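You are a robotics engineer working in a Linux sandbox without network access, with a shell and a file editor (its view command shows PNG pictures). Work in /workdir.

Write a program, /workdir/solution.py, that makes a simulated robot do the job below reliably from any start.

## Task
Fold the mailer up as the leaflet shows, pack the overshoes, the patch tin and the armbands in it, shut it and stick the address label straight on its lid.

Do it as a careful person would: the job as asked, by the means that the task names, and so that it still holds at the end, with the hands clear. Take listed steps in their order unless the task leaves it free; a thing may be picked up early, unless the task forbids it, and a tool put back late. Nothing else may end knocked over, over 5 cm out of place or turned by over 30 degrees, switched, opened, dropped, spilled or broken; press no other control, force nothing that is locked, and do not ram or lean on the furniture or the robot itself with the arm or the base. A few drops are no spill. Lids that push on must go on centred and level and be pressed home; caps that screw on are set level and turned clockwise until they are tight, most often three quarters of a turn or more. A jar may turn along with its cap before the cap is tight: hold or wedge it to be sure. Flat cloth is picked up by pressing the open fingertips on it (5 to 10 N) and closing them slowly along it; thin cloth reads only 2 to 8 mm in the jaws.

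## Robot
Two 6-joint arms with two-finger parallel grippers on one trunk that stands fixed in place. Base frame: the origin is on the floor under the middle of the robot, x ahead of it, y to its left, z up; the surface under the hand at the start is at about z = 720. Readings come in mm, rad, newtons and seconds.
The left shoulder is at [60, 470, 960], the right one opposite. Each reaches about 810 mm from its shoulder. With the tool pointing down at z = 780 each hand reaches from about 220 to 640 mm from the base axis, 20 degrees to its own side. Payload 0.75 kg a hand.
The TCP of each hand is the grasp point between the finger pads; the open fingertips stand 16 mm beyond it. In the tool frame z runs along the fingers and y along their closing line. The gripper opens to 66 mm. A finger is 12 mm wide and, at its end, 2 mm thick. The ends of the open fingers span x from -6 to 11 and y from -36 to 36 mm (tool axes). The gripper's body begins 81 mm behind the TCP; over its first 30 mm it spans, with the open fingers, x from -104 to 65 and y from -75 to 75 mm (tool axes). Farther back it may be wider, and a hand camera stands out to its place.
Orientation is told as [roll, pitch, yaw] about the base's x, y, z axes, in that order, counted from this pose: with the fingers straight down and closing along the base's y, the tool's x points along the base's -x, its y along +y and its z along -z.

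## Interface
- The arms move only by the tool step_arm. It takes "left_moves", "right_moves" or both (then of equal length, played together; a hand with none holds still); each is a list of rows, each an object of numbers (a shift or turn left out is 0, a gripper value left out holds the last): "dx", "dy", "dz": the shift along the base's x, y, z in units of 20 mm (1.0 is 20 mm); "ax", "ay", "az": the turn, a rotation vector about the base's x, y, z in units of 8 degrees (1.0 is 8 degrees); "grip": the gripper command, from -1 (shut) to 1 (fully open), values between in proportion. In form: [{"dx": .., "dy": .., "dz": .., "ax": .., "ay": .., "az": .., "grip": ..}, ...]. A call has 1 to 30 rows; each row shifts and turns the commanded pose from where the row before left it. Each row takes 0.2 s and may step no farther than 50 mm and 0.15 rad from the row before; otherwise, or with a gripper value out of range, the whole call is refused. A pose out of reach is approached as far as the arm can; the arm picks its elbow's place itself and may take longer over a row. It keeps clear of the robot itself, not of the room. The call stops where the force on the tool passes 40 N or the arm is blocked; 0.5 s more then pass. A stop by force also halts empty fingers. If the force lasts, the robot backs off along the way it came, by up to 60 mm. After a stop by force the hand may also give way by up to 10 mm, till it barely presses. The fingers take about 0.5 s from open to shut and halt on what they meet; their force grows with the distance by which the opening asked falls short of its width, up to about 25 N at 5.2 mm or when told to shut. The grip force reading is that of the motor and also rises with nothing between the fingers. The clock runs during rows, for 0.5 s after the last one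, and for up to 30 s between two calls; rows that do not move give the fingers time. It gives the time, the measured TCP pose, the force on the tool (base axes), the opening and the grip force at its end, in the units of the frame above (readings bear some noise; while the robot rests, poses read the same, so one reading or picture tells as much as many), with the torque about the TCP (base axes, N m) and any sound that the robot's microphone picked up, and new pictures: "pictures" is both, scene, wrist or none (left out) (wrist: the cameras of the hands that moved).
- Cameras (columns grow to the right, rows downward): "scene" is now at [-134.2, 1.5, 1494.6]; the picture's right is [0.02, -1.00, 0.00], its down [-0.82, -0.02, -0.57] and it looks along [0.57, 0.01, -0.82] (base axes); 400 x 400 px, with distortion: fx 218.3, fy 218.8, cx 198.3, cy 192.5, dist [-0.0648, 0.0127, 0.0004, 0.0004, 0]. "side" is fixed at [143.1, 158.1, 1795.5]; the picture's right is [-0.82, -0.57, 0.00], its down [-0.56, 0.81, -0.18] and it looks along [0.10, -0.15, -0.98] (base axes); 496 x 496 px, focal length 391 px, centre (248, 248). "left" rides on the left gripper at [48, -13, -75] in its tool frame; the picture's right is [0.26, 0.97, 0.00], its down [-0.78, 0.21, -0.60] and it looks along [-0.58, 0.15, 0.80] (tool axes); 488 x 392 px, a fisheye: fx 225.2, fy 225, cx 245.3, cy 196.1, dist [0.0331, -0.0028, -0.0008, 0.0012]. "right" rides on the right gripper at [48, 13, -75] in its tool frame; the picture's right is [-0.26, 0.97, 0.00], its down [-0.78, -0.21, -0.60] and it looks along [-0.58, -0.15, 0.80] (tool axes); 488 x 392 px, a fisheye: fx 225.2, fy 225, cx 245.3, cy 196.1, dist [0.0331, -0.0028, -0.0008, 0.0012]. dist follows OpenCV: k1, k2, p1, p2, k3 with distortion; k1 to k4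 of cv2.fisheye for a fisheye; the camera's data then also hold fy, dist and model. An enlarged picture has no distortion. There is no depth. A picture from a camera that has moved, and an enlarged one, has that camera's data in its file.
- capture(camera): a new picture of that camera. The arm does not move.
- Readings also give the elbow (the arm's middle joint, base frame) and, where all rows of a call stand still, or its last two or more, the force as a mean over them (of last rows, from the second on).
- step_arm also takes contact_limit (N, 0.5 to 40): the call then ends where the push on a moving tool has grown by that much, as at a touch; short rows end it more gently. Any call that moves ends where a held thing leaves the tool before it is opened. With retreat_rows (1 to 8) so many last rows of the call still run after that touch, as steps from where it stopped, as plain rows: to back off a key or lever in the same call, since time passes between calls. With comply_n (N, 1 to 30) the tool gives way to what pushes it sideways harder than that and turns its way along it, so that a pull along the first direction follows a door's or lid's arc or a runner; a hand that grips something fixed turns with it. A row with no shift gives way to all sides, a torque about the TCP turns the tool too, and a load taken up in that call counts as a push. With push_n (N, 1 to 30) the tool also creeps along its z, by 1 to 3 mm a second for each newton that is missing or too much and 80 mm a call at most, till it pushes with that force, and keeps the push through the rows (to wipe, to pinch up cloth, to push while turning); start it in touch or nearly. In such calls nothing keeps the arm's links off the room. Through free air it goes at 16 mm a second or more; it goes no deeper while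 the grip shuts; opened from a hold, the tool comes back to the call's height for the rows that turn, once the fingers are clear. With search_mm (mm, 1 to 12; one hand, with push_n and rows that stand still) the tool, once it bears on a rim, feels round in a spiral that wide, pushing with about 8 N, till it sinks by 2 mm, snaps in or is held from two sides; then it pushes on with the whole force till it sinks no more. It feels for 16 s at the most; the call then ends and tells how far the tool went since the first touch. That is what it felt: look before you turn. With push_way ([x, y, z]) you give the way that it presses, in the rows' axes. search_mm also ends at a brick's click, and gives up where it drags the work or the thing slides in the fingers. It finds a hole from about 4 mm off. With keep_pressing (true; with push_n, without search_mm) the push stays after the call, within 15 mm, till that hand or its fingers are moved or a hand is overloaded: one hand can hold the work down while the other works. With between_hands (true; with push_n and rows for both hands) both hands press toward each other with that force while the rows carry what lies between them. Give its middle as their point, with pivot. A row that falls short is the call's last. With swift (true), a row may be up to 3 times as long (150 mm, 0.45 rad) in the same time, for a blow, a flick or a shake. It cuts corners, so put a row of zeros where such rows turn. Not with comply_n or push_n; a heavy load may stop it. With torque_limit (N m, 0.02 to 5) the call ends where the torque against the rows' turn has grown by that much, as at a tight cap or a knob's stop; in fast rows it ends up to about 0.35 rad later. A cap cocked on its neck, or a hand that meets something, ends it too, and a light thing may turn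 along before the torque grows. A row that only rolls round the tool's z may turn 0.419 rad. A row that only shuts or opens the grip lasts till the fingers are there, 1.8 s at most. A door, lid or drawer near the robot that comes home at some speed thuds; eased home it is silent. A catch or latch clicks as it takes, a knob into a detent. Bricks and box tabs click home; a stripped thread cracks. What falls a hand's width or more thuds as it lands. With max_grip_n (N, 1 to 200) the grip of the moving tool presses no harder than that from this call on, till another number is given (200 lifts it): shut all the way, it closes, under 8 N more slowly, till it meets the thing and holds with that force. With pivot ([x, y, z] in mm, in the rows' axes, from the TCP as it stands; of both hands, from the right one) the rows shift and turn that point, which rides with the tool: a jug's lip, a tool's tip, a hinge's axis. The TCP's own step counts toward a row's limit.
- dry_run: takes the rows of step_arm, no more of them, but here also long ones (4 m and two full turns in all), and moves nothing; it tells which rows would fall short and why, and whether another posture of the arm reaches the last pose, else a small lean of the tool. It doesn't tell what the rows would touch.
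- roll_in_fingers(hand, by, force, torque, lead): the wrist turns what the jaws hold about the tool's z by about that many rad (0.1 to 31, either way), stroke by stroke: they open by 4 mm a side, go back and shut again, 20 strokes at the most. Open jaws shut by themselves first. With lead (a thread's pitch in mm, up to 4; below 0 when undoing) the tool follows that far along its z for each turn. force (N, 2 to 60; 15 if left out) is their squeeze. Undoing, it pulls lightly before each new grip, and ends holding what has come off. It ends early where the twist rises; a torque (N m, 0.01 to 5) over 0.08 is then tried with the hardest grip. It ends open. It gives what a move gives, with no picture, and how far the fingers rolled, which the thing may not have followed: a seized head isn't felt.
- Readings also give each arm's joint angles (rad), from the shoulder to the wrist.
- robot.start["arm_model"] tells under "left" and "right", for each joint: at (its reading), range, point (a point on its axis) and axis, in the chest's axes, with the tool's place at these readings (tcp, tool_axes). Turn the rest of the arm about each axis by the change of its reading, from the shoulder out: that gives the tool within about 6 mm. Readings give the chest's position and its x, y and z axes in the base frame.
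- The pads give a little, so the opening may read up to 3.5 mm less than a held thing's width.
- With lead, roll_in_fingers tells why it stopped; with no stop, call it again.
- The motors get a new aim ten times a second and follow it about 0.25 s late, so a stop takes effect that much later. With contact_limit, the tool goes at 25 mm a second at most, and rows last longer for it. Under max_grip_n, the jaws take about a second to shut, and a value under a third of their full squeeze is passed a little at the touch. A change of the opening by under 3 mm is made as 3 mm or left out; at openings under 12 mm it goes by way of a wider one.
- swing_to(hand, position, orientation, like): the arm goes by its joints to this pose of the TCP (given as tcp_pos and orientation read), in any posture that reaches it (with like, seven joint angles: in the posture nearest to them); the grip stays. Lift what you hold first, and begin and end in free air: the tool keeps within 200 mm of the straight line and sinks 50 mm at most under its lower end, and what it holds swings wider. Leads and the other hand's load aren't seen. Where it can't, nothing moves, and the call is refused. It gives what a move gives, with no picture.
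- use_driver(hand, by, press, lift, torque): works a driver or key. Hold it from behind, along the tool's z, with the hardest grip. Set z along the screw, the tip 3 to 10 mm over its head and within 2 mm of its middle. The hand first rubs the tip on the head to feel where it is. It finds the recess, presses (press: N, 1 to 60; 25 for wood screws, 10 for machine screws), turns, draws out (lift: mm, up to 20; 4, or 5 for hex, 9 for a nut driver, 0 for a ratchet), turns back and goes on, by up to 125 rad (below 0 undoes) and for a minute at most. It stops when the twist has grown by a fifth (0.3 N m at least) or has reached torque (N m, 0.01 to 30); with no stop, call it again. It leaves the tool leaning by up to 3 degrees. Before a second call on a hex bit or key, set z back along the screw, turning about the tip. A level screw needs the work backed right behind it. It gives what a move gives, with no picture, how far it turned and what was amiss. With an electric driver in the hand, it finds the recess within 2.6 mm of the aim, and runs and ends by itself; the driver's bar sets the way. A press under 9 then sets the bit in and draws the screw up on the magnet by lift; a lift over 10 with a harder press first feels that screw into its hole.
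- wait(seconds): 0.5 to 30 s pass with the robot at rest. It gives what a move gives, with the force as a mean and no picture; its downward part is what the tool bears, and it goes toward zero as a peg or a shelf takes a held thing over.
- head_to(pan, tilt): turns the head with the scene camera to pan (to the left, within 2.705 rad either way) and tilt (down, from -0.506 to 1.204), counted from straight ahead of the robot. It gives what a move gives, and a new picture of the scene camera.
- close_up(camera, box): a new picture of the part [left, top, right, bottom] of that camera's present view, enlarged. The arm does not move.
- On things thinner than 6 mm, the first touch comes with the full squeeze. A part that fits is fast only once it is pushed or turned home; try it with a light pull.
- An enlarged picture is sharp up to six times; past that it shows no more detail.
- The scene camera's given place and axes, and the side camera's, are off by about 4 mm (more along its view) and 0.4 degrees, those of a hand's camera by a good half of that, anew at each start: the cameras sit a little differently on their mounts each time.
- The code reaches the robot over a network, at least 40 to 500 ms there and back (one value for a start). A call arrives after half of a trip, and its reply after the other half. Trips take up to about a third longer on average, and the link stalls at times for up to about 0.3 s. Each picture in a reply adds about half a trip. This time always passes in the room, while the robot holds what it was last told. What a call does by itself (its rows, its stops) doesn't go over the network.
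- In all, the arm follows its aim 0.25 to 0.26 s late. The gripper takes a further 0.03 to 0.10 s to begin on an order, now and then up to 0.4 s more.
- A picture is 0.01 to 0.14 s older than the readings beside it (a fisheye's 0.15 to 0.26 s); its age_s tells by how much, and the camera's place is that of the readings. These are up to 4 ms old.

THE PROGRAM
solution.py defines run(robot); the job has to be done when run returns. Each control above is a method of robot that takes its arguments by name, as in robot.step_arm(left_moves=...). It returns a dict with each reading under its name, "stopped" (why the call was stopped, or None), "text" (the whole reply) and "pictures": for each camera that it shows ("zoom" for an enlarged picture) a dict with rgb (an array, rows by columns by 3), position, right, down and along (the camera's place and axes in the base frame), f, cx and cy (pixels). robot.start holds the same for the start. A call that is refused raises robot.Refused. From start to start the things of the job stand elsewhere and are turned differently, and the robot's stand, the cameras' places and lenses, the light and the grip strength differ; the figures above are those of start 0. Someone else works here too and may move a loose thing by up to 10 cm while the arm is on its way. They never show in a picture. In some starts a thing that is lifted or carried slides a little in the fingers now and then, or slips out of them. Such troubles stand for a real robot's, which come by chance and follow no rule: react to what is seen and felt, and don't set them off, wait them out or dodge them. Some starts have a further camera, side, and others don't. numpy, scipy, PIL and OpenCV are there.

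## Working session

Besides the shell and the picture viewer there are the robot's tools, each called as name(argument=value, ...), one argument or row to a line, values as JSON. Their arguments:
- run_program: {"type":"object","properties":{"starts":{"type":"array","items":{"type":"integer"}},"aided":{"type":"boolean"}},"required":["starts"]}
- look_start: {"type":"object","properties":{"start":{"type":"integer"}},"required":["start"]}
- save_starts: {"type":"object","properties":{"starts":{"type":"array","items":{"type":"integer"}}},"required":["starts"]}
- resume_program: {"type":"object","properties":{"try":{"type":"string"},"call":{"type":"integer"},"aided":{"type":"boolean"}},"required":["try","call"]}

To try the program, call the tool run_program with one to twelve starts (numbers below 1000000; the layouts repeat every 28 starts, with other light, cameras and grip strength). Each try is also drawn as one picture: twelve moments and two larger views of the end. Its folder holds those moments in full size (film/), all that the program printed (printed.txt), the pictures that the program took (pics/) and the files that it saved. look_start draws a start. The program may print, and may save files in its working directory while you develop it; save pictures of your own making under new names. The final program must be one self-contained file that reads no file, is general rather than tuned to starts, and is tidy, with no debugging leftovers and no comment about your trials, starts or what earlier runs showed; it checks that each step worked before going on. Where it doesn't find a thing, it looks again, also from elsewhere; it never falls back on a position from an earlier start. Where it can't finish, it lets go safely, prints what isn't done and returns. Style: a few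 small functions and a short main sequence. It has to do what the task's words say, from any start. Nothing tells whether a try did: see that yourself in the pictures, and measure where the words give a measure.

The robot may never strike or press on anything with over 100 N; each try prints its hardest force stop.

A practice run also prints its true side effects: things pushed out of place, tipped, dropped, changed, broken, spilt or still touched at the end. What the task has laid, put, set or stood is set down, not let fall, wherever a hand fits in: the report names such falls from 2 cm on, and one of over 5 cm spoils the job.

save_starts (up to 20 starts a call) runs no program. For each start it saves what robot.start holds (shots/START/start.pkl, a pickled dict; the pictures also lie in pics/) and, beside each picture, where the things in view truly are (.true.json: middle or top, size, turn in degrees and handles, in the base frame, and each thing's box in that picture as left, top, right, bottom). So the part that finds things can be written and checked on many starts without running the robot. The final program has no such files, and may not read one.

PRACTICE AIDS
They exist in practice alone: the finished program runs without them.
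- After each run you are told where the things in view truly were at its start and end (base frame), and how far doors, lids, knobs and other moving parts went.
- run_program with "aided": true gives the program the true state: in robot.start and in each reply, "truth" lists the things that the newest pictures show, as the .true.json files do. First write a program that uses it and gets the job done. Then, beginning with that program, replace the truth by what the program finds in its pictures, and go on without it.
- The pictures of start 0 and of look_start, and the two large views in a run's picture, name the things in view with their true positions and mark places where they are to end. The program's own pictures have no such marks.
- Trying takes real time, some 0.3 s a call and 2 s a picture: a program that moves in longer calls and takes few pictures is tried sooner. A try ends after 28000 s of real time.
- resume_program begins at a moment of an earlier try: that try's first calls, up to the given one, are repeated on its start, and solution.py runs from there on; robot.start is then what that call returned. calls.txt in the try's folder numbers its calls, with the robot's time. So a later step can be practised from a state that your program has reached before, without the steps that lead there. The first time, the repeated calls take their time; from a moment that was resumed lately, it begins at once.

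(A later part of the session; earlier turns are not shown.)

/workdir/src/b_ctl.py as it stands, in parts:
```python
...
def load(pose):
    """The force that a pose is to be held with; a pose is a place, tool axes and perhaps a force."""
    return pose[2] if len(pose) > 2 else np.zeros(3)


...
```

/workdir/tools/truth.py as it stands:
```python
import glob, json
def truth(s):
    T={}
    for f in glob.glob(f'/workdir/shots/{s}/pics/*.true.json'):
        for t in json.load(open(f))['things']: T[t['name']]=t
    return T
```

```bash
cd /workdir && cat src/g_sides.py src/h_pack.py src/i_lid.py src/j_label.py
```

```text
# ---------------------------------------------------------------- the side walls

def right_back_wall(rig, hand):
    """Push the back wall upright by a wing."""
    def at(angle, u):
        return spot(rig, hand, on_panel("back", {"back": angle}, u, 172, -7)[0], (104, 38, 95))

    rig.grip(**{hand: 0})
    rig.swing(**{hand: shifted(at(58, 175), vec(0, 0, 30))})
    rig.work(step=12, **{hand: [at(58, 108), at(75, 108), at(95, 108)]})
    rep(rig,'upright',hand)
    rig.move(step=12, **{hand: [at(78, 115), shifted(at(70, 175), vec(0, 0, 30))]})
    rig.angles["back"] = 86


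def leaning(lean, yaw=180):
    """Aim of a hand that works on a side from outside, with its jaws across the wall."""
    return tool(0, 9, 0) @ DOWN @ tool(90, lean, yaw)


def tipped(rig, pose, degrees):
    """A pose turned with the mailer as its front is raised."""
    at, B = place_of(*rig.blank)
    edge, R = at + 55 * B[:, 1], turn(-np.radians(degrees) * B[:, 0])
    return edge + R @ (pose[0] - edge), R @ pose[1]


def raise_side(rig, hand):
    """Tip the mailer to get a finger under a side, and stand its outer wall up."""
    inward = place_of(*rig.blank)[1][:, 0] * -SIDE[hand]
    holder, held = OTHER[hand], rig.arms[OTHER[hand]].goal

    def at(u, v, z, lean, push=0, yaw=0):
        return pushing(spot(rig, hand, (u, v, z), leaning(lean, yaw), -1, 60), push * inward)

    rig.grip(**{hand: 60})
    rig.swing(**{hand: at(240, -22, 130, 38)})
    rig.work(**{holder: [tipped(rig, held, angle) for angle in (0, 9, 18, 27)]})
    rep(rig,'tipped',holder)
    rig.move(step=10, **{hand: [at(240, -22, 45, 38), at(226, -22, 20, 38)]})
    rig.work(step=5, **{hand: at(206, -22, 18, 38, 1)})
    rep(rig,'under',hand,-1)
    rig.work(step=5, **{hand: [at(202, -20, 19, 37, 2), at(198, -17, 22, 35, 2), at(194, -14, 25, 32, 2), at(190, -10, 28, 30, 2)],
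                        holder: [tipped(rig, held, 17), tipped(rig, held, 8), held[:2], held]})
    rep(rig,'bent',hand,-1)
    rig.work(step=5, **{hand: [at(u, -5, z, lean, 3, yaw) for u, z, lean, yaw in (
        (172, 28, 28, 0), (160, 42, 26, -5), (146, 60, 26, -12), (123, 76, 26, -20), (98, 84, 24, -25), (82, 85, 22, -30), (73, 83, 22, -30))]})
    rig.call("wait", seconds=3)
    rep(rig,'stood',hand,-1)
    rig.move(step=12, **{hand: [at(125, -5, 90, 22, 0, -25), at(190, -5, 135, 15)]})


def on_side(rig, hand, outer, roll, radius, off, lean, opening):
    """Pose with the inner fingertip at the underside of a side's inner wall."""
    top = min(roll, 85)
    angles = {"right outer": outer, "right top": top, "right inner": roll - top}
    return spot(rig, hand, on_panel("right inner", angles, 163.2 + radius, -8, -off)[0], leaning(lean), -1, opening)


def roll_side(rig, hand):
    """Stand an outer wall up, roll the inner wall over the ears, and pinch the two until the tabs click."""
    def go(opening, *way, step=8):
        rig.work(step=step, jaws={hand: opening}, **{hand: [on_side(rig, hand, *w) for w in way]})
        rep(rig,str(way[-1][:2]),hand,-1)

    start = on_side(rig, hand, 45, 22, 36, 26, 15, 66)
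    leave(rig, hand)
    look(rig)
    rig.grip(**{hand: 66})
    rig.swing(**{hand: shifted(start, vec(0, 0, 70))})
    rig.move(**{hand: start})
    go(66, (60, 45, 36, 3, 15, 66), (75, 60, 38, 3, 15, 66))
    go(66, (90, 75, 40, 2, 12, 66))
    go(66, (92, 100, 41, 2, 10, 66))
    go(66, (92, 120, 42, 2, 6, 66))
    go(46, (92, 138, 43, 2, 3, 46), step=4)
    checkpoint(rig,'loose'+hand)

    def at(u, z, opening, lean=0, force=0):
        return pressing(spot(rig, hand, (u, -8, z), leaning(lean), -1, opening), force)

    clicks = rig.clicks + 2
    for u, z, opening in ((58, 16, 38), (68, 14, 26), (77, 14, 17), (85, 14, 9)):
        rig.work(step=3, jaws={hand: opening}, **{hand: at(u, z, opening, 0, 2 * (opening < 20))})
        rep(rig,opening,hand,-1)
    for lean in (7, 9, 11):
        if rig.clicks >= clicks:
            break
        rig.grip(**{hand: 16})
        rig.work(step=3, **{hand: at(81.5, 16, 16, lean)})
        rig.grip(**{hand: 0})
        rig.work(step=3, **{hand: at(85, 16, 9, -7, 5)})
        rep(rig,'rolled',hand,-1)
    rig.work(step=5, jaws={hand: 30}, **{hand: at(74.5, 18, 30)})
    rig.move(step=10, **{hand: at(74.5, 110, 30)})
    leave(rig, hand)
    look(rig)


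def fold_sides(rig):
    take_front_wall(rig, "right")
    look(rig)
    fold_ear(rig, "left", "front")
    checkpoint(rig,'ear')
    raise_side(rig, "left")
    leave(rig, "left")
    right_back_wall(rig, "left")
    roll_side(rig, "left")
    checkpoint(rig,'left')
    second_side(rig)


def second_side(rig):
    outline = np.vstack([np.maximum(NARROW, [-130, -200]), [(330, -60), (330, -10), (280, -35)]])
    carry(rig, "right", best_place(rig, vec(385, 0, -90), (-48, 0), outline, 18))
    look(rig)
    let_go(rig, "right")
    leave(rig, "right")
    take_front_wall(rig, "left")
    look(rig)
    fold_ear(rig, "right", "front")
    checkpoint(rig,'ear2')
    raise_side(rig, "right")
    roll_side(rig, "right")
    checkpoint(rig,'right')
# ---------------------------------------------------------------- the goods

# length and width of each thing, and its place in the mailer: how far to the left, and the height of what it lies on
GOODS = {"overshoes": (85, 48, -24, 3), "patch tin": (48, 48, -28, 20), "armbands": (60, 36, 33, 3)}
BOARD = TABLE + 9
DECK = (82, 0, 0, 200, 1400)


def over_good(place, azimuth, z):
    """Pose of a hand whose jaws close across an azimuth, leant as the standing lid asks for."""
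    return vec(*place[:2], z), tool(azimuth, 11, azimuth + 180)


def best_azimuth(rig, name, place):
    """The way round a thing that leaves the left hand and its wrist most room."""
    at, B = place_of(*rig.blank)
    tall = [DECK, rig.obstacles["leaflet"], (*(at + 55 * B[:, 1])[:2], rig.blank[2], 272, 30)]
    outline = vec((-140, 24), (-140, -24), (-45, 76), (-45, -76), (0, 76), (0, -76), (45, 24), (45, -24))

    def worth(azimuth):
        p, R = over_good(place, azimuth, BOARD + 4)
        q = joints_for("left", p - R @ TIP, R)
        if q is None:
            return -999
        return min(40, 150 * np.minimum(q - LIMITS[0], LIMITS[1] - q).min(), room(rig, (*place[:2], azimuth), outline, tall)) - 3 * q[5]
    return max(place[2] + np.arange(0, 360, 30 if name == "patch tin" else 180), key=worth)


def pack(rig, name):
    """Lay a thing in its place in the mailer."""
    _, width, left, floor = GOODS[name]
    place = find_good(rig, name)
    azimuth = best_azimuth(rig, name, place)
    rig.grip(left=66)
    rig.swing(left=over_good(place, azimuth, BOARD + 110))
    rig.move(left=over_good(place, azimuth, BOARD + 35))
    rig.settle("left", within=2)
    rig.move(step=8, left=over_good(place, azimuth, BOARD + 4))
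    rig.grip(left=0)
    note('grasp', azimuth, rig.miss('left'), rig.arms['left'].gap, rig.arms['left'].drift * 100)
    rig.move(step=10, left=over_good(place, azimuth, BOARD + 110))

    def inside(u, v, z):
        return spot(rig, "left", (u, v, z), (0, 11, 180))

    rig.swing(left=inside(260, -30, 125))
    look(rig)
    rig.move(step=15, left=[inside(150, -30, 110), inside(left, -20, 95), inside(left, 0, 70)])
    rig.settle("left", within=2)
    rig.move(step=10, left=inside(left, 2, floor + 16))
    rig.work(step=4, left=pressing(inside(left, 2, floor + 4), 3))
    rep(rig,'laid','left')
    rig.work(left=rig.arms["left"].pose())
    rig.grip(left=width + 8)
    rig.move(step=12, left=[inside(left, -2, floor + 25), inside(left, -20, 90), inside(150, -30, 110), inside(260, -30, 125)])
# ---------------------------------------------------------------- flap, wings and lid

def on_side_wall(rig, hand, back=0.0):
    return backed(spot(rig, hand, (89.5, -20, 51), (0, 45, 0)), back)


def take_side_wall(rig, hand):
    """Hold the mailer by a side wall, with the hand leant away from the lid."""
    rig.grip(**{hand: 36})
    rig.swing(**{hand: shifted(on_side_wall(rig, hand, 70), vec(0, 0, 30))})
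    rig.move(step=12, **{hand: [on_side_wall(rig, hand, 55), on_side_wall(rig, hand)]})
    rig.grip(**{hand: 0})
    rig.work(**{hand: pressing(on_side_wall(rig, hand), 4)})
    rep(rig,'side taken',hand)


def free_side_wall(rig, hand):
    rig.work(**{hand: rig.arms[hand].pose()})
    rig.grip(**{hand: 36})
    leave(rig, hand, 70, 20)


def crease_flap(rig, hand):
    """Take the tuck flap from the side and bend it far over."""
    def at(angle, u=60):
        p, R = on_panel("flap", {"back": 90, "lid": rig.angles.get("lid", 0), "flap": angle}, u, 221.5 + 35)
        return spot(rig, hand, p, R @ rot_z(np.radians(np.interp(angle, (0, 90), (15, 5)))) @ tool(90, 90, 180))

    rig.grip(**{hand: 44})
    rig.swing(**{hand: at(0, 170)})
    rig.move(step=12, **{hand: at(0)})
    rig.grip(**{hand: 0})
    rep(rig,'flap taken',hand)
    rig.work(**{hand: [at(angle) for angle in range(20, 141, 20)]})
    rig.call("wait", seconds=6)
    rep(rig,'flap bent',hand)
    rig.work(**{hand: [at(angle) for angle in (120, 100, 82)]})
    rig.grip(**{hand: 24})
    rig.move(step=15, **{hand: at(82, 190)})
    rig.angles["flap"] = 80
    leave(rig, hand)
    look(rig)


def fold_wing(rig, hand):
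    """Swing a wing round its crease and keep it there for a while."""
    def at(angle, radius=43, up=0):
        p = on_panel("right wing", {"back": 90, "lid": rig.angles.get("lid", 0), "right wing": angle}, 82.3 + radius, 170 + up, -6)[0]
        return spot(rig, hand, p, (np.interp(angle, (0, 160), (88, 68)), 56, np.interp(angle, (0, 160), (75, 58))))

    rig.grip(**{hand: 0})
    rig.swing(**{hand: at(-18, 105, 30)})
    rig.move(step=15, **{hand: at(-30, 48)})
    rig.work(**{hand: [at(angle) for angle in (0, 35, 70, 105, 135, 160)]})
    rig.call("wait", seconds=5)
    rep(rig,'wing',hand)
    rig.move(step=12, **{hand: [at(135), at(105), at(65), at(25, 100, 30)]})
    rig.angles[f"{hand} wing"] = 90
    leave(rig, hand)
    look(rig)


def astride(rig, lid, flap, tilt, opening, above=0.0):
    """Pose of the right hand with one fingertip on the lid and one on the flap, so that the two stand at these angles."""
    def way(degrees):
        return vec(0, np.sin(np.radians(degrees)), -np.cos(np.radians(degrees)))

    ridge = on_panel("lid", {"back": 90, "lid": lid}, 0, 221.5)[0] - 2.8 * way(lid + flap / 2 - 90)
    rear, front = np.tan(np.radians([lid - tilt, lid + flap - 180 - tilt]))
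    depth = opening / (rear - front)
    return spot(rig, "right", ridge + (depth - above) * way(tilt) + depth * (rear + front) / 2 * way(tilt + 90), (0, tilt, -90))


def shut_lid(rig):
    """Bring the lid down with its flap bent inward, and press it home."""
    def on_lid(lid, tilt):
        return spot(rig, "right", on_panel("lid", {"back": 90, "lid": lid}, 0, 188, -1.5)[0], (0, tilt, -90), 1, 66)

    rig.grip(right=52)
    rig.swing(right=astride(rig, 0, 90, 0, 52, 60))
    rig.move(right=shifted(astride(rig, 0, 100, 0, 40, 15), vec(4, 0, 0)))
    rig.work(step=5, right=shifted(astride(rig, 0, 108, 0, 40), vec(4, 0, 0)))
    for lid, tilt in ((10, 2), (25, 7), (40, 14), (52, 21), (61, 26), (68, 30)):
        rig.work(step=5, jaws={"right": 38}, right=pushing(astride(rig, lid, 116, tilt, 38), 3 * rig.arms["right"].goal[1][:, 2]))
        rep(rig,lid,'right',1)
    rig.work(step=5, jaws={"right": 66}, right=pressing(on_lid(73, 10), 3))
    rep(rig,'opened','right',1)
    rig.work(step=5, right=[pressing(on_lid(80, 10), 4), pressing(on_lid(90, 10), 5), pressing(on_lid(90, 10), 12)])
    rig.call("wait", seconds=10)
    rep(rig,'pressed','right',1)
    lift(rig, "right", 80)
    rep(rig,'free','right',1)
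    leave(rig, "right")
    look(rig)


def close_mailer(rig):
    take_side_wall(rig, "right")
    look(rig)
    crease_flap(rig, "left")
    fold_wing(rig, "left")
    free_side_wall(rig, "right")
    take_side_wall(rig, "left")
    look(rig)
    fold_wing(rig, "right")
    free_side_wall(rig, "left")
    look(rig)
    checkpoint(rig,'wings')
    shut_lid(rig)
    checkpoint(rig,'shut')
# ---------------------------------------------------------------- the label

FEEDER_TOP = TABLE + 75
LID_TOP = 65.0
PINCH = vec(21, -32, 0)     # where the label is held, from its middle


def take_label(rig):
    """Pinch the corner that overhangs the feeder, from the side, and peel the label off."""
    place = find_label(rig)
    at, B = place_of(*place, FEEDER_TOP)

    def pose(u, v, z, lean=47):
        return at + B @ (PINCH + [u, v, z]), tool(place[2] + 180, lean, place[2] + 90)

    rig.grip(right=20)
    rig.swing(right=pose(45, 0, 80))
    rig.move(step=10, right=[pose(24, 0, 30), pose(24, 0, 0)])
    rig.settle("right")
    rig.move(step=4, right=pose(0, 0, -2))
    rig.grip(right=0)
    rig.work(step=4, right=[pose(0, -2, 12), pose(0, -4, 40, 55), pose(0, -4, 90, 70)])


def stick_label(rig, u, v):
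    """Lay the label on the lid, its left edge first, and press it on."""
    def pose(reach, z, lean):
        return spot(rig, "right", (u - 30 + reach, v + PINCH[1], LID_TOP + z), (90, lean, 0))

    def dab(a, b, z=0):
        return spot(rig, "left", (-u - a, v + b, LID_TOP + z), (90, 15, 0))

    rig.move(step=15, right=[pose(46, 90, 72), pose(46, 32, 72)])
    rig.settle("right")
    label_truth(rig,'over')
    rig.work(step=3, right=[pose(46, 20, 72), pose(48, 12, 69), pose(49, 7, 62)])
    label_truth(rig,'down')
    rig.grip(left=0)
    rig.swing(left=dab(-18, -10, 70))
    press(rig, 6, left=dab(-18, -10))
    free = shifted(pose(49, 7, 62), 6 * pose(49, 7, 62)[1][:, 1] * np.sign(pose(49, 7, 62)[1][2, 1]))
    rig.work(step=2, jaws={"right": 12}, right=free)
    rig.work(step=4, right=backed(free, 50))
    label_truth(rig,'free')
    leave(rig, "right", 30, 30)
    for a in (-21, 0, 21):
        for b in (-31, -10, 10, 31):
            rig.move(step=8, free=False, left=[shifted(rig.arms["left"].goal, vec(0, 0, 10)), dab(a, b, 10), dab(a, b, 2), pressing(dab(a, b), 8)])
    lift(rig, "left", 60)
    leave(rig, "left")
    label_truth(rig,'done')
```

```bash
cd /workdir && cat src/dev.py src/exp.py tools/seetest.py tools/last.sh tools/mk.sh; ls runs | tail -20; ls shots/9 shots/9/*
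```

```text
# ---------------------------------------------------------------- development harness
import pickle, time, traceback, os, copy
np.set_printoptions(precision=1, suppress=True, linewidth=200)
LOG = []; NOTE = []
def note(*a):
    NOTE.append(f"[{BASE + len(LOG)}] " + " ".join(str(x) for x in a))
BASE = 0
class Recorder:
    def __init__(s, robot):
        s._r = robot; s.start = robot.start; s.Refused = robot.Refused
    def __getattr__(s, name):
        def f(**kw):
            t = time.time(); r = getattr(s._r, name)(**kw)
            LOG.append((name, kw, r, time.time() - t))
            extra = [l for l in r['text'].split('\n') if not l.startswith(('left_', 'right_', 'time', 'chest', 'head', 'left joints', 'right joints', 'taken', 'truth')) and 'of its own' not in l]
            if extra: note('  TEXT', [e[:75] for e in extra])
            return r
        return f
def dev_save():
    pickle.dump([(n, k, {a: b for a, b in r.items() if a != 'pictures'}, t) for n, k, r, t in LOG], open('log.pkl', 'wb')); pickle.dump(LOOKS, open('looks.pkl', 'wb')); open('notes.txt', 'w').write('\n'.join(NOTE) + '\n')
def checkpoint(rig, name):
    r = rig.robot; rig.robot = None
    pickle.dump((BASE + len(LOG), rig.__dict__ | {'arms': {h: a.__dict__ for h, a in rig.arms.items()}}), open(f'cp_{name}.pkl', 'wb')); rig.robot = r
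    note('CHECKPOINT', name); print('cp', name, BASE + len(LOG))
def restore(robot, run, name):
    global BASE
    BASE, d = pickle.load(open(f'/workdir/runs/{run}/cp_{name}.pkl', 'rb'))
    rig = Rig.__new__(Rig); rig.clicks = 0; rig.__dict__.update(d); rig.robot = robot
    for h, a in d['arms'].items():
        arm = Arm.__new__(Arm); arm.bent = np.zeros(6); arm.sure = False; arm.__dict__.update(a); rig.arms[h] = arm
    return rig
def dbg(rig, point, half=130, cam='side', tag=''):
    """debug picture; also notes the truth"""
    if cam == 'side':
        pic = rig.side; u, v = project(pic, point); w = max(42, pic['f'] * half / ((point - pic['position']) @ pic['along']))
        u, v = np.clip([u, v], w, 496 - w)
        r = rig.call('close_up', camera='side', box=[int(u - w), int(v - w), int(u + w), int(v + w)])
    else:
        scene_zoom(rig, point, half); r = LOG[-1][2]
    note(tag, truth_line(r))
    return r
def truth_line(r):
    T = r.get('truth') or []
    sh = lambda n: ''.join(w[0].upper() if w in ('left', 'right') else w[:2] for w in n.split()[1:])
    return ' '.join([f"{sh(t['name'])}={t['now']:.0f}" for t in T if 'now' in t and abs(t['now']) > 0.6] + [f"{t['name']}@{t['centre']},{t['yaw']},{t.get('tilt')}" for t in T if t['name'] == 'mailer'])
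def true_state(rig, tag=None, half=150, given=None):
    """box pose (calibrated frame) and hinge angles from the truth of a side zoom"""
    r = {'truth': given} if given else dbg(rig, vec(*rig.blank[:2], 760), half, tag=tag or '')
    if given: note(tag, truth_line(r))
    T = {t['name']: t for t in r['truth']}
    piv = {'mailer': (0, 0), 'mailer front wall': (0, -54), 'mailer back wall': (0, 54), 'mailer left outer wall': (-93.3, 0), 'mailer right outer wall': (93.3, 0)}
    have = [n for n in piv if n in T]
    if 'mailer' in T:
        m = T['mailer']
        f = lambda x: np.r_[np.concatenate([(rot_z(np.radians(x[2]))[:2, :2] @ piv[n] + x[:2] - np.array(T[n].get('pivot', T[n]['centre'])[:2])) for n in have]), x[2] - m['yaw']]
        x = least_squares(f, np.r_[m['centre'][:2], m['yaw']]).x
        if not hasattr(rig, 'true_off'): rig.true_off = rig.blank - x; note('true_off', rig.true_off)
        rig.blank = x + rig.true_off
    rig.true_things = getattr(rig, 'true_things', {}) | {t[0]: t for t in true_things(r['truth'])}
    rig.true = getattr(rig, 'true', {}) | {TRUE_NAMES[n[7:]]: t['now'] for n, t in T.items() if 'now' in t}
    return rig.true
TRUE_NAMES = {'front wall': 'front', 'back wall': 'back', 'lid': 'lid', 'tuck flap': 'flap'}
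for _h in SIDE:
    for _a, _b in (('front ear',) * 2, ('back ear',) * 2, ('lid wing', 'wing'), ('outer wall', 'outer'), ('wall top', 'top'), ('inner wall', 'inner')):
        TRUE_NAMES[f'{_h} {_a}'] = f'{_h} {_b}'
PARTS = {'rail': ((-26, -75, -127), (19, 75, -95)), 'd405': ((-112, -23, -152), (-58, 23, -100)), 'mount': ((-58, -15, -166), (-24, 15, -116)),
         'fish': ((33, -24, -104), (61, 24, -80)), 'stalk': ((16, -21, -126), (56, 21, -101)), 'motor': ((-32, -37, -186), (24, 37, -127)), 'wrist': ((-38, -36, -250), (30, 36, -186))}
def _surf(lo, hi, d=12):
    g = np.stack(np.meshgrid(*[np.linspace(a, b, max(2, int((b - a) / d) + 1)) for a, b in zip(lo, hi)], indexing='ij'), -1).reshape(-1, 3)
    return g[((g == lo) | (g == hi)).any(1)]
PART_PTS = {k: _surf(*v) for k, v in PARTS.items()}
def finger_pts(gap, s):
    out = []
    for d in list(np.arange(0, 71, 3.5)) + [82, 95]:
        e = min(d, 68)
        for x in np.linspace(-4.85 - .36 * e, 4.85 + .2 * e, 4):
            for y in (min(.1 * d, 7), 2.5 + .42 * e): out.append((x, s * (gap / 2 + y), -d))
    return np.array(out)
def box_dist(P, lo, hi):
    q = np.abs(P - (np.array(lo) + hi) / 2) - (np.array(hi) - lo) / 2
    return np.linalg.norm(np.maximum(q, 0), axis=-1) + np.minimum(q.max(-1), 0)
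def poly_dist(P, poly):
    A = np.array(poly, float); B = np.roll(A, -1, 0); d = B - A
    w = P[:, None, :2] - A; t = np.clip((w * d).sum(-1) / (d * d).sum(-1), 0, 1)
    e = np.linalg.norm(w - t[..., None] * d, axis=-1).min(1)
    cross = ((A[:, 1] > P[:, None, 1]) != (B[:, 1] > P[:, None, 1])) & (P[:, None, 0] < A[:, 0] + w[..., 1] * d[:, 0] / (d[:, 1] + 1e-9))
    return np.hypot(np.where(cross.sum(1) % 2, 0, e), np.maximum(np.abs(P[:, 2]) - 1.5, 0))
def clearances(poses, gaps, qs=None, panels=None, things=(), fingers=False, only=None, far=30):
    """poses: hand -> fingertip pose. Returns sorted list of (distance, what)"""
    out = []; W = {}
    for h, (p, R) in poses.items():
        W[h] = {k: v @ R.T + p for k, v in PART_PTS.items()}
        W[h]['finger'] = np.vstack([finger_pts(gaps[h], s) for s in (1, -1)]) @ R.T + p
        if qs and qs.get(h) is not None:
            pts = chain(h, qs[h])[2]; d = unit(pts[3] - pts[2]); a = unit(np.cross(d, [0, 0, 1])); b = np.cross(d, a)
            W[h]['fore'] = np.array([pts[2] + t * (pts[3] - pts[2]) + 36 * (i * a + j * b) for t in np.linspace(0, 1, 16) for i, j in ((1, 0), (-1, 0), (0, 1), (0, -1), (.8, .8), (-.8, .8), (.8, -.8), (-.8, -.8))])
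    pc = {n: (p + R @ vec(*np.mean(PANELS[n][3], 0), 0), np.linalg.norm(np.array(PANELS[n][3]) - np.mean(PANELS[n][3], 0), axis=1).max()) for n, (p, R) in (panels or {}).items()}
    for h in (only or poses):
        for k, P in W[h].items():
            m = P.mean(0); rad = np.linalg.norm(P - m, axis=1).max() + far
            if k != 'finger': out.append((P[:, 2].min() - TABLE, f'{h} {k}-table'))
            if m[0] - rad < 182 and m[2] - rad < 835: out.append((box_dist(P, (-400, -700, 773), (182, 700, 835)).min(), f'{h} {k}-deck'))
            if m[0] + rad > 575: out.append((np.maximum(np.maximum((575 - P[:, 0]) * .875 + (P[:, 2] - 720) * .485, P[:, 2] - 995), np.abs(P[:, 1] - 40) - 290).min(), f'{h} {k}-leaflet'))
            for n, c, size, yaw in things:
                if P[:, 2].min() < c[2] + size[2] / 2 + far and np.linalg.norm(m - c) < rad + np.linalg.norm(size) / 2:
                    out.append((box_dist((P - c) @ rot_z(np.radians(yaw)), -np.array(size) / 2, np.array(size) / 2).min(), f'{h} {k}-{n}'))
            if panels and (fingers or k != 'finger'):
                for n, (p, R) in panels.items():
                    if np.linalg.norm(m - pc[n][0]) < rad + pc[n][1]:
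                        L = (P - p) @ R; L = L[np.abs(L[:, 2]) < far + 2]
                        if len(L): out.append((poly_dist(L, PANELS[n][3]).min(), f'{h} {k}-{n}'))
            for o, (p, R) in poses.items():
                if o != h and np.linalg.norm(m - p + 125 * R[:, 2]) < rad + 135:
                    L = (P - p) @ R
                    for k2, (lo, hi) in PARTS.items(): out.append((box_dist(L, lo, hi).min(), f'{h} {k}-{o} {k2}'))
    if len(poses) == 2 and np.linalg.norm(poses['left'][0] - poses['right'][0]) < 200:
        out.append((np.linalg.norm(W['left']['finger'][::3, None] - W['right']['finger'][None, ::3], axis=-1).min(), 'finger-finger'))
    return sorted(out)
def true_things(T):
    out = []
    for t in T:
        if t['name'] in ('overshoes', 'patch tin', 'armbands', 'small order board', 'label feeder'): out.append((t['name'], np.array(t['centre']), t['size'], t['yaw']))
    return out
FINGERS = True
def caller():
    import sys
    f = sys._getframe(2); st = []; sw = f.f_code.co_name == 'swing'
    while f:
        if f.f_code.co_name not in ('_checked', 'move', 'swing', 'run', '<module>', 'settle', 'one', 'f') and 'sol' in f.f_code.co_filename: st.append(f'{f.f_code.co_name}:{f.f_lineno}')
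        f = f.f_back
    return '<'.join(st[:2]) + (' swing' if sw else '')
_play = Rig.play
def _checked(self, full, jaws={}):
    worst = {}; who = caller(); paths = {h: [q for q, _ in P] for h, P in full.items()}
    n = len(next(iter(paths.values())))
    for k in sorted(set(list(range(0, n, 2)) + [n - 1])):
        qs = {h: paths[h][k] if h in paths else a.q for h, a in self.arms.items()}
        for d, w in clearances({h: a.pose(qs[h]) for h, a in self.arms.items()}, {h: a.opening + (jaws.get(h, a.opening) - a.opening) * k / n for h, a in self.arms.items()}, qs, panels=panel_poses(place_of(*self.blank), self.angles) if hasattr(self,'angles') and self.blank is not None else None, things=list(getattr(self, 'true_things', {}).values()), only=list(paths), far=8, fingers=who.endswith('swing'))[:3]:
            if d < 6 and not ('finger-' in w and w.split('-')[1] in ('overshoes', 'patch tin', 'armbands', 'small order board')): worst[w] = min(worst.get(w, 99), round(d))
    for h, P in paths.items():
        m = min(abs(q[4]) for q in P)
        if m < 0.15: worst[h + ' q5'] = round(float(m), 2)
    if worst: note('  CLEAR', who, {k.replace('right','R').replace('left','L'): v for k, v in worst.items()})
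    return _play(self, full, jaws)
if globals().get('CHECK', True): Rig.play = _checked
def where(rig, hand, finger=0):
    a = rig.arms[hand]; p, R = a.pose(); at, B = place_of(*rig.blank)
    return B.T @ (p + R[:, 1] * SIDE[hand] * finger * a.gap / 2 - at) * [SIDE[hand], 1, 1]
def rep(rig, tag, hand=None, finger=0, half=230):
    if hand: note(tag, where(rig, hand, finger), rig.arms[hand].force, round(rig.arms[hand].gap, 1))
    keep = rig.blank; A = true_state(rig, '     ' if hand else tag, half); rig.blank = keep
    return A
def full_truth(rig):
    at, B = place_of(*rig.blank); T = {}
    for u, v, z in ((-150, -60, 30), (150, -60, 30), (-130, 130, 80), (130, 130, 80)):
        pic = rig.side; x, y = project(pic, at + B @ vec(u, v, z)); x, y = np.clip([x, y], 42, 454)
        T.update({t['name']: t for t in rig.call('close_up', camera='side', box=[int(x - 42), int(y - 42), int(x + 42), int(y + 42)])['truth']})
    return T
LOOKS = []
def look(rig, tag='look'):
    T = {}
    pic = scene_zoom(rig, vec(*rig.blank[:2], 780) + [20, 0, 0], 250)
    T.update({t['name']: t for t in LOG[-1][2]['truth']})
    before = (rig.blank.copy(), dict(getattr(rig, 'angles', {})))
    rig.angles = dict(true_state(rig, tag, 260, list(T.values())))
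    LOOKS.append(dict(call=BASE + len(LOG), where=caller(), pics=[pic], before=before, blank=rig.blank.copy(), angles=dict(rig.angles), truth=T,
                      arms={h: (a.pose(), a.gap, a.q) for h, a in rig.arms.items()}))
def find_obstacles(rig):
    rig.obstacles = {n: (c[0], c[1], yaw, size[0], size[1]) for n, c, size, yaw in rig.true_things.values() if n in ('small order board', 'label feeder')}
    x, y, yaw = rig.obstacles['label feeder'][:3]; c = vec(x, y, 795) - 43 * rot_z(np.radians(yaw))[:, 1]
    rig.obstacles['leaflet'] = (690, 40, 0, 200, 560)
    rig.obstacles['label'] = (c[0], c[1], yaw, 60, 80); rig.true_things['label'] = ('label', c, [60, 80, 2], yaw)

_joints = Arm.joints
def _joints2(self, pose, near=None):
    q = _joints(self, pose, near); e = np.degrees(apart(self.pose(q), pose)[1])
    if e > 6: note('  CLEAR', caller(), {self.hand[0].upper() + ' leant': -round(e)})
    return q
Arm.joints = _joints2

def find_good(rig, name):
    t = {t['name']: t for t in rig.call('close_up', camera='scene', box=[0, 50, 250, 300])['truth']}[name]
    note(name, t['centre'], t['yaw'], t['tilt'])
    return vec(*t['centre'][:2], t['yaw']) + rig.true_off

def find_label(rig):
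    t = {t['name']: t for t in rig.call('close_up', camera='scene', box=[200, 100, 400, 300])['truth']}['address label']
    return vec(*t['centre'][:2], t['yaw']) + rig.true_off
def label_truth(rig, tag):
    scene_zoom(rig,vec(*rig.blank[:2],790),100); r=LOG[-1][2]
    note(tag,[(t['centre'],t['yaw'],t['tilt'],t.get('foot_top_z')) for t in r['truth'] if t['name']=='address label'],truth_line(r))
def run(robot):
    robot=Recorder(robot)
    try:
        rig=restore(robot,'081_start9','tray')
        for name in GOODS: pack(rig,name)
        leave(rig,'left'); look(rig); checkpoint(rig,'packed')
        close_mailer(rig)
        take_label(rig); stick_label(rig,20,2); rig.call('wait',seconds=20); label_truth(rig,'later')
    except Exception: print(traceback.format_exc()[-400:])
    finally: dev_save()
"""replay stored looks through the tracker: seetest.py run..."""
import sys,glob,time
CHECK=False
for f in sorted(glob.glob('/workdir/src/[a-z]_*.py'))+['/workdir/src/dev.py']: exec(open(f).read())
class R: pass
rig=R()
L0=pickle.load(open('/workdir/runs/085_start9/looks.pkl','rb'))[-1]
pic=L0['pics'][0]; rig.leaflet=pic
m=np.uint8(tealness(smooth(pic))>0.05); m[135:]=0; rig.drawings=cv2.dilate(m,np.ones((5,5)))
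ims=[]; rng=np.random.default_rng(0)
for r in sys.argv[1:]:
    for l in pickle.load(open(glob.glob(f'/workdir/runs/{r}_*')[0]+'/looks.pkl','rb')):
        A=dict(l['angles']); fresh={TRUE_NAMES[n[7:]] for n,t in l['truth'].items() if 'now' in t}
        if r=='085': A.update({f'{h} back ear':90 for h in SIDE}); A.update({k:88 for k in ('left wing','right wing') if A.get(k,0)>100})
        unsure=[k for k in A if abs(A[k]-l['before'][1].get(k,0))>8 or k in ('left wing',) and l['where'].startswith('pry')][:3]
        rig.blank=l['blank']+rng.normal(0,1,3)*[6,6,2]; rig.angles={k:v+(rng.normal()*25 if k in unsure else rng.normal()*4 if k in('back','front') and v>5 else 0) for k,v in A.items()}
        t=time.time(); x,a,c,s=explain(rig,l['pics'][0],unsure); t=time.time()-t
        print(r,l['where'][:14].ljust(14),x-l['blank'],round(c),' '.join(f"{k}{'' if k in fresh else '~'} {A[k]:.0f}>{v:.0f}" for k,v in a.items()),f'{t:.1f}s')
        d=cv2.resize(draw_mailer(s.pic,x,{**A,**a}),(400,400),interpolation=cv2.INTER_AREA)/255
        im=l['pics'][0]['rgb']*(0.4+0.4*s.known[...,None]); off=(d-s.card)*s.known
        im[off>0.5]=(255,0,0); im[off<-0.5]=(0,255,0); ims.append(np.uint8(im))
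ims=ims[::max(1,len(ims)//12)][:12]
while len(ims)%4: ims.append(ims[0]*0)
cv2.imwrite('/tmp/m.png',np.vstack([np.hstack(ims[i:i+4]) for i in range(0,len(ims),4)])[...,::-1])
cd /workdir; d=runs/$(ls runs|tail -1); echo $d; python3 - "$d" "${1:-zzzz}" <<'PY'
import sys,re
prev={}; out=[]
for l in open(sys.argv[1]+'/notes.txt'):
    l=l.rstrip()
    if re.search(sys.argv[2],l): continue
    cont=bool(re.match(r'\[\d+\]       ',l))
    if 'mailer@' in l or re.search(r' \w+=-?\d+',l) and 'TEXT' not in l:
        cur={k:int(v) for k,v in re.findall(r'(\w+)=(-?\d+)',l)}
        m=re.search(r'mailer@\[(-?\d+).0, (-?\d+).0, (\d+).0\],(-?\d+).0,(\S+)',l); head=re.sub(r' \w+=-?\d+| ?mailer@.*','',l)
        full='look' in head and False
        ch=[f'{k}={v}' for k,v in sorted(cur.items()) if abs(v-prev.get(k,0))>1]+[f'{k}~' for k in prev if k!='pos' and k not in cur and abs(prev[k])>3 and 'look' in head]
        for k in list(prev):
            if k!='pos' and k not in cur and 'look' in head: del prev[k]
        for k,v in cur.items():
            if abs(v-prev.get(k,0))>1: prev[k]=v
        if m:
            p=tuple(int(x) for x in m.groups()[:4])
            if 'pos' not in prev or max(abs(a-b) for a,b in zip(p,prev['pos']))>1: ch.append('@%d,%d,%d,%d'%p+(' tilt '+m.group(5) if m.group(5)!='0' else '')); prev['pos']=p
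        l=(' |' if cont else head)+' '+' '.join(ch)
    l=re.sub(r'(?<=\d)\.\d?(?=[ \]])','',l) if 'calib' not in l and False else l
    l=re.sub(r'\[ +','[',re.sub(r' +',' ',l))[:200]
    if cont and out: out[-1]+=l
    else: out.append(l)
print('\n'.join(out))
PY
cd /workdir; cat src/[a-z]_*.py src/dev.py src/exp.py > solution.py; python3 -c "import ast;ast.parse(open('solution.py').read())"
066_start9
067_start9
068_start9
069_start9
070_start9
071_start9
072_start9
073_start9
074_start9
075_start9
076_start9
077_start9
078_start9
079_start9
080_start9
081_start9
082_start9
083_start9
084_start9
085_start9
shots/9/start.pkl

shots/9:
pics
start.pkl

shots/9/pics:
000_left.json
000_left.png
000_left.true.json
000_right.json
000_right.png
000_right.true.json
000_scene.json
000_scene.png
000_scene.true.json
000_side.json
000_side.png
000_side.true.json
```

```bash
cd /workdir; python3 - <<'E'
import json
for n in (9,):
    for t in json.load(open(f'shots/{n}/pics/000_side.true.json')):
        print(t)
E
cat tools/layouts.py; cat tools/fake.py
```

```text
time_s
things
import sys; sys.path.insert(0,'/workdir/tools')
import numpy as np
from truth import truth
def rect(c,size,yaw):
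    a=np.radians(yaw); R=np.array([[np.cos(a),-np.sin(a)],[np.sin(a),np.cos(a)]])
    return np.array([[1,1],[1,-1],[-1,-1],[-1,1]])*np.array(size[:2])/2@R.T+np.array(c[:2])
def things(s):
    T=truth(s); out={}
    for n in ('overshoes','patch tin','armbands','small order board','label feeder'):
        if n in T: out[n]=(n,np.array(T[n]['centre']),T[n]['size'],T[n]['yaw'])
    if 'label feeder' not in out:
        l=T['address label']; a=np.radians(l['yaw']+90)
        out['label feeder']=('label feeder',np.r_[np.array(l['centre'][:2])+43*np.array([np.cos(a),np.sin(a)]),757.5],[120,118,75],l['yaw'])
    if 'small order board' not in out:
        a,b=np.array(T['overshoes']['centre']),np.array(T['armbands']['centre']); out['small order board']=('small order board',np.r_[((a*1.1+b)/2.1)[:2],724.5],[270,150,9],np.degrees(np.arctan2(*(a-b)[1::-1])))
    return T,out
if __name__=='__main__':
    for s in range(28):
        T,o=things(s); row=[]
        def span(n,x0,x1):
            P=rect(*o[n][1:]); Q=np.vstack([np.linspace(a,b,60) for a,b in zip(P,np.roll(P,-1,0))]); Q=Q[(Q[:,0]>x0)&(Q[:,0]<x1)]
            return (Q[:,1].min(),Q[:,1].max()) if len(Q) else (700,-700)
        for xc in (290,330,375):
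            row.append((int(span('small order board',xc-55,xc+55)[0]),int(span('label feeder',xc-55,xc+55)[1])))
        m=T['mailer']
        print(s,m['centre'][:2],m['yaw'],'|',row,[a-b for a,b in row],'feeder',o['label feeder'][1][:2].round(),'all',int(span('small order board',0,900)[0]),int(span('label feeder',0,900)[1]))
"""offline check of the moves: python3 tools/fake.py 'code using rig' layouts..."""
import sys,pickle,subprocess,collections,multiprocessing
subprocess.run('sh /workdir/tools/mk.sh',shell=True,cwd='/workdir')
src=open('/workdir/solution.py').read(); exec(compile(src,'/workdir/solution.py','exec'))
sys.path.insert(0,'/workdir/tools'); from layouts import things as lay_things, rect
def _play(self,paths,jaws={}):
    for h,P in paths.items():
        arm=self.arms[h]; arm.q=arm.aim=P[-1][0]; p,R=arm.pose()
        if p[2]<TABLE+3:
            q=arm.solve(vec(p[0],p[1],TABLE+3),R,arm.q)
            if q is not None: arm.q=q
        self.rows+=len(P)/len(paths)
    for h,mm in jaws.items(): self.arms[h].opening=self.arms[h].gap=mm
Arm.learn=lambda s:None
def _call(s,name,**k):
    for a in s.arms.values(): a.gap=a.opening
    s.rows+=k.get('seconds',0)*5+4
Rig.call=_call
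def look(rig,*a,**k): pass
def rep(*a,**k): return collections.defaultdict(float)
def checkpoint(*a): pass
def find_good(rig,name): return vec(*rig.T[name]['centre'][:2],rig.T[name]['yaw'])
def one(arg):
    code,s=arg; NOTE.clear()
    class R: start=pickle.load(open(f'/workdir/shots/{s}/start.pkl','rb'))
    rig=Rig(R); T,o=lay_things(s); rig.true_things=o; rig.angles={}; rig.rows=0; rig.T=T
    rig.blank=vec(*T['mailer']['centre'][:2],T['mailer']['yaw'])
    for h,a in rig.arms.items(): a.q=a.aim=a.joints(REST[h]); a.goal=REST[h]
    try: exec(code,globals(),{'rig':rig,'s':s})
    except Trouble as e: note('  CLEAR',caller_of(e),{'TROUBLE '+str(e)[:30]:-99})
    return s,list(NOTE),rig.rows/5
def caller_of(e): return '>'.join(f'{f.name}:{f.lineno}' for f in [f for f in traceback.extract_tb(e.__traceback__) if f.name not in('move','swing','joints','<dictcomp>','<module>','one')][-2:])
if __name__=='__main__':
    L=[int(x) for x in sys.argv[2:]] or [0,3,9,12,20,27]
    with multiprocessing.Pool() as P: res=P.map(one,[(sys.argv[1],s) for s in L])
    W=collections.defaultdict(lambda:collections.defaultdict(list))
    for s,notes,t in res:
        for n in notes:
            if 'CLEAR' in n:
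                head,d=n.split('CLEAR ')[1].split(' {',1)
                for k,v in eval('{'+d).items(): W[head][k].append((v,s))
    for head,d in W.items(): print(head,'; '.join(f"{k} {min(v)[0]}@{min(v)[1]}x{len({s for _,s in v})}" for k,v in d.items()))
    print('time',round(max(t for _,_,t in res)))
```

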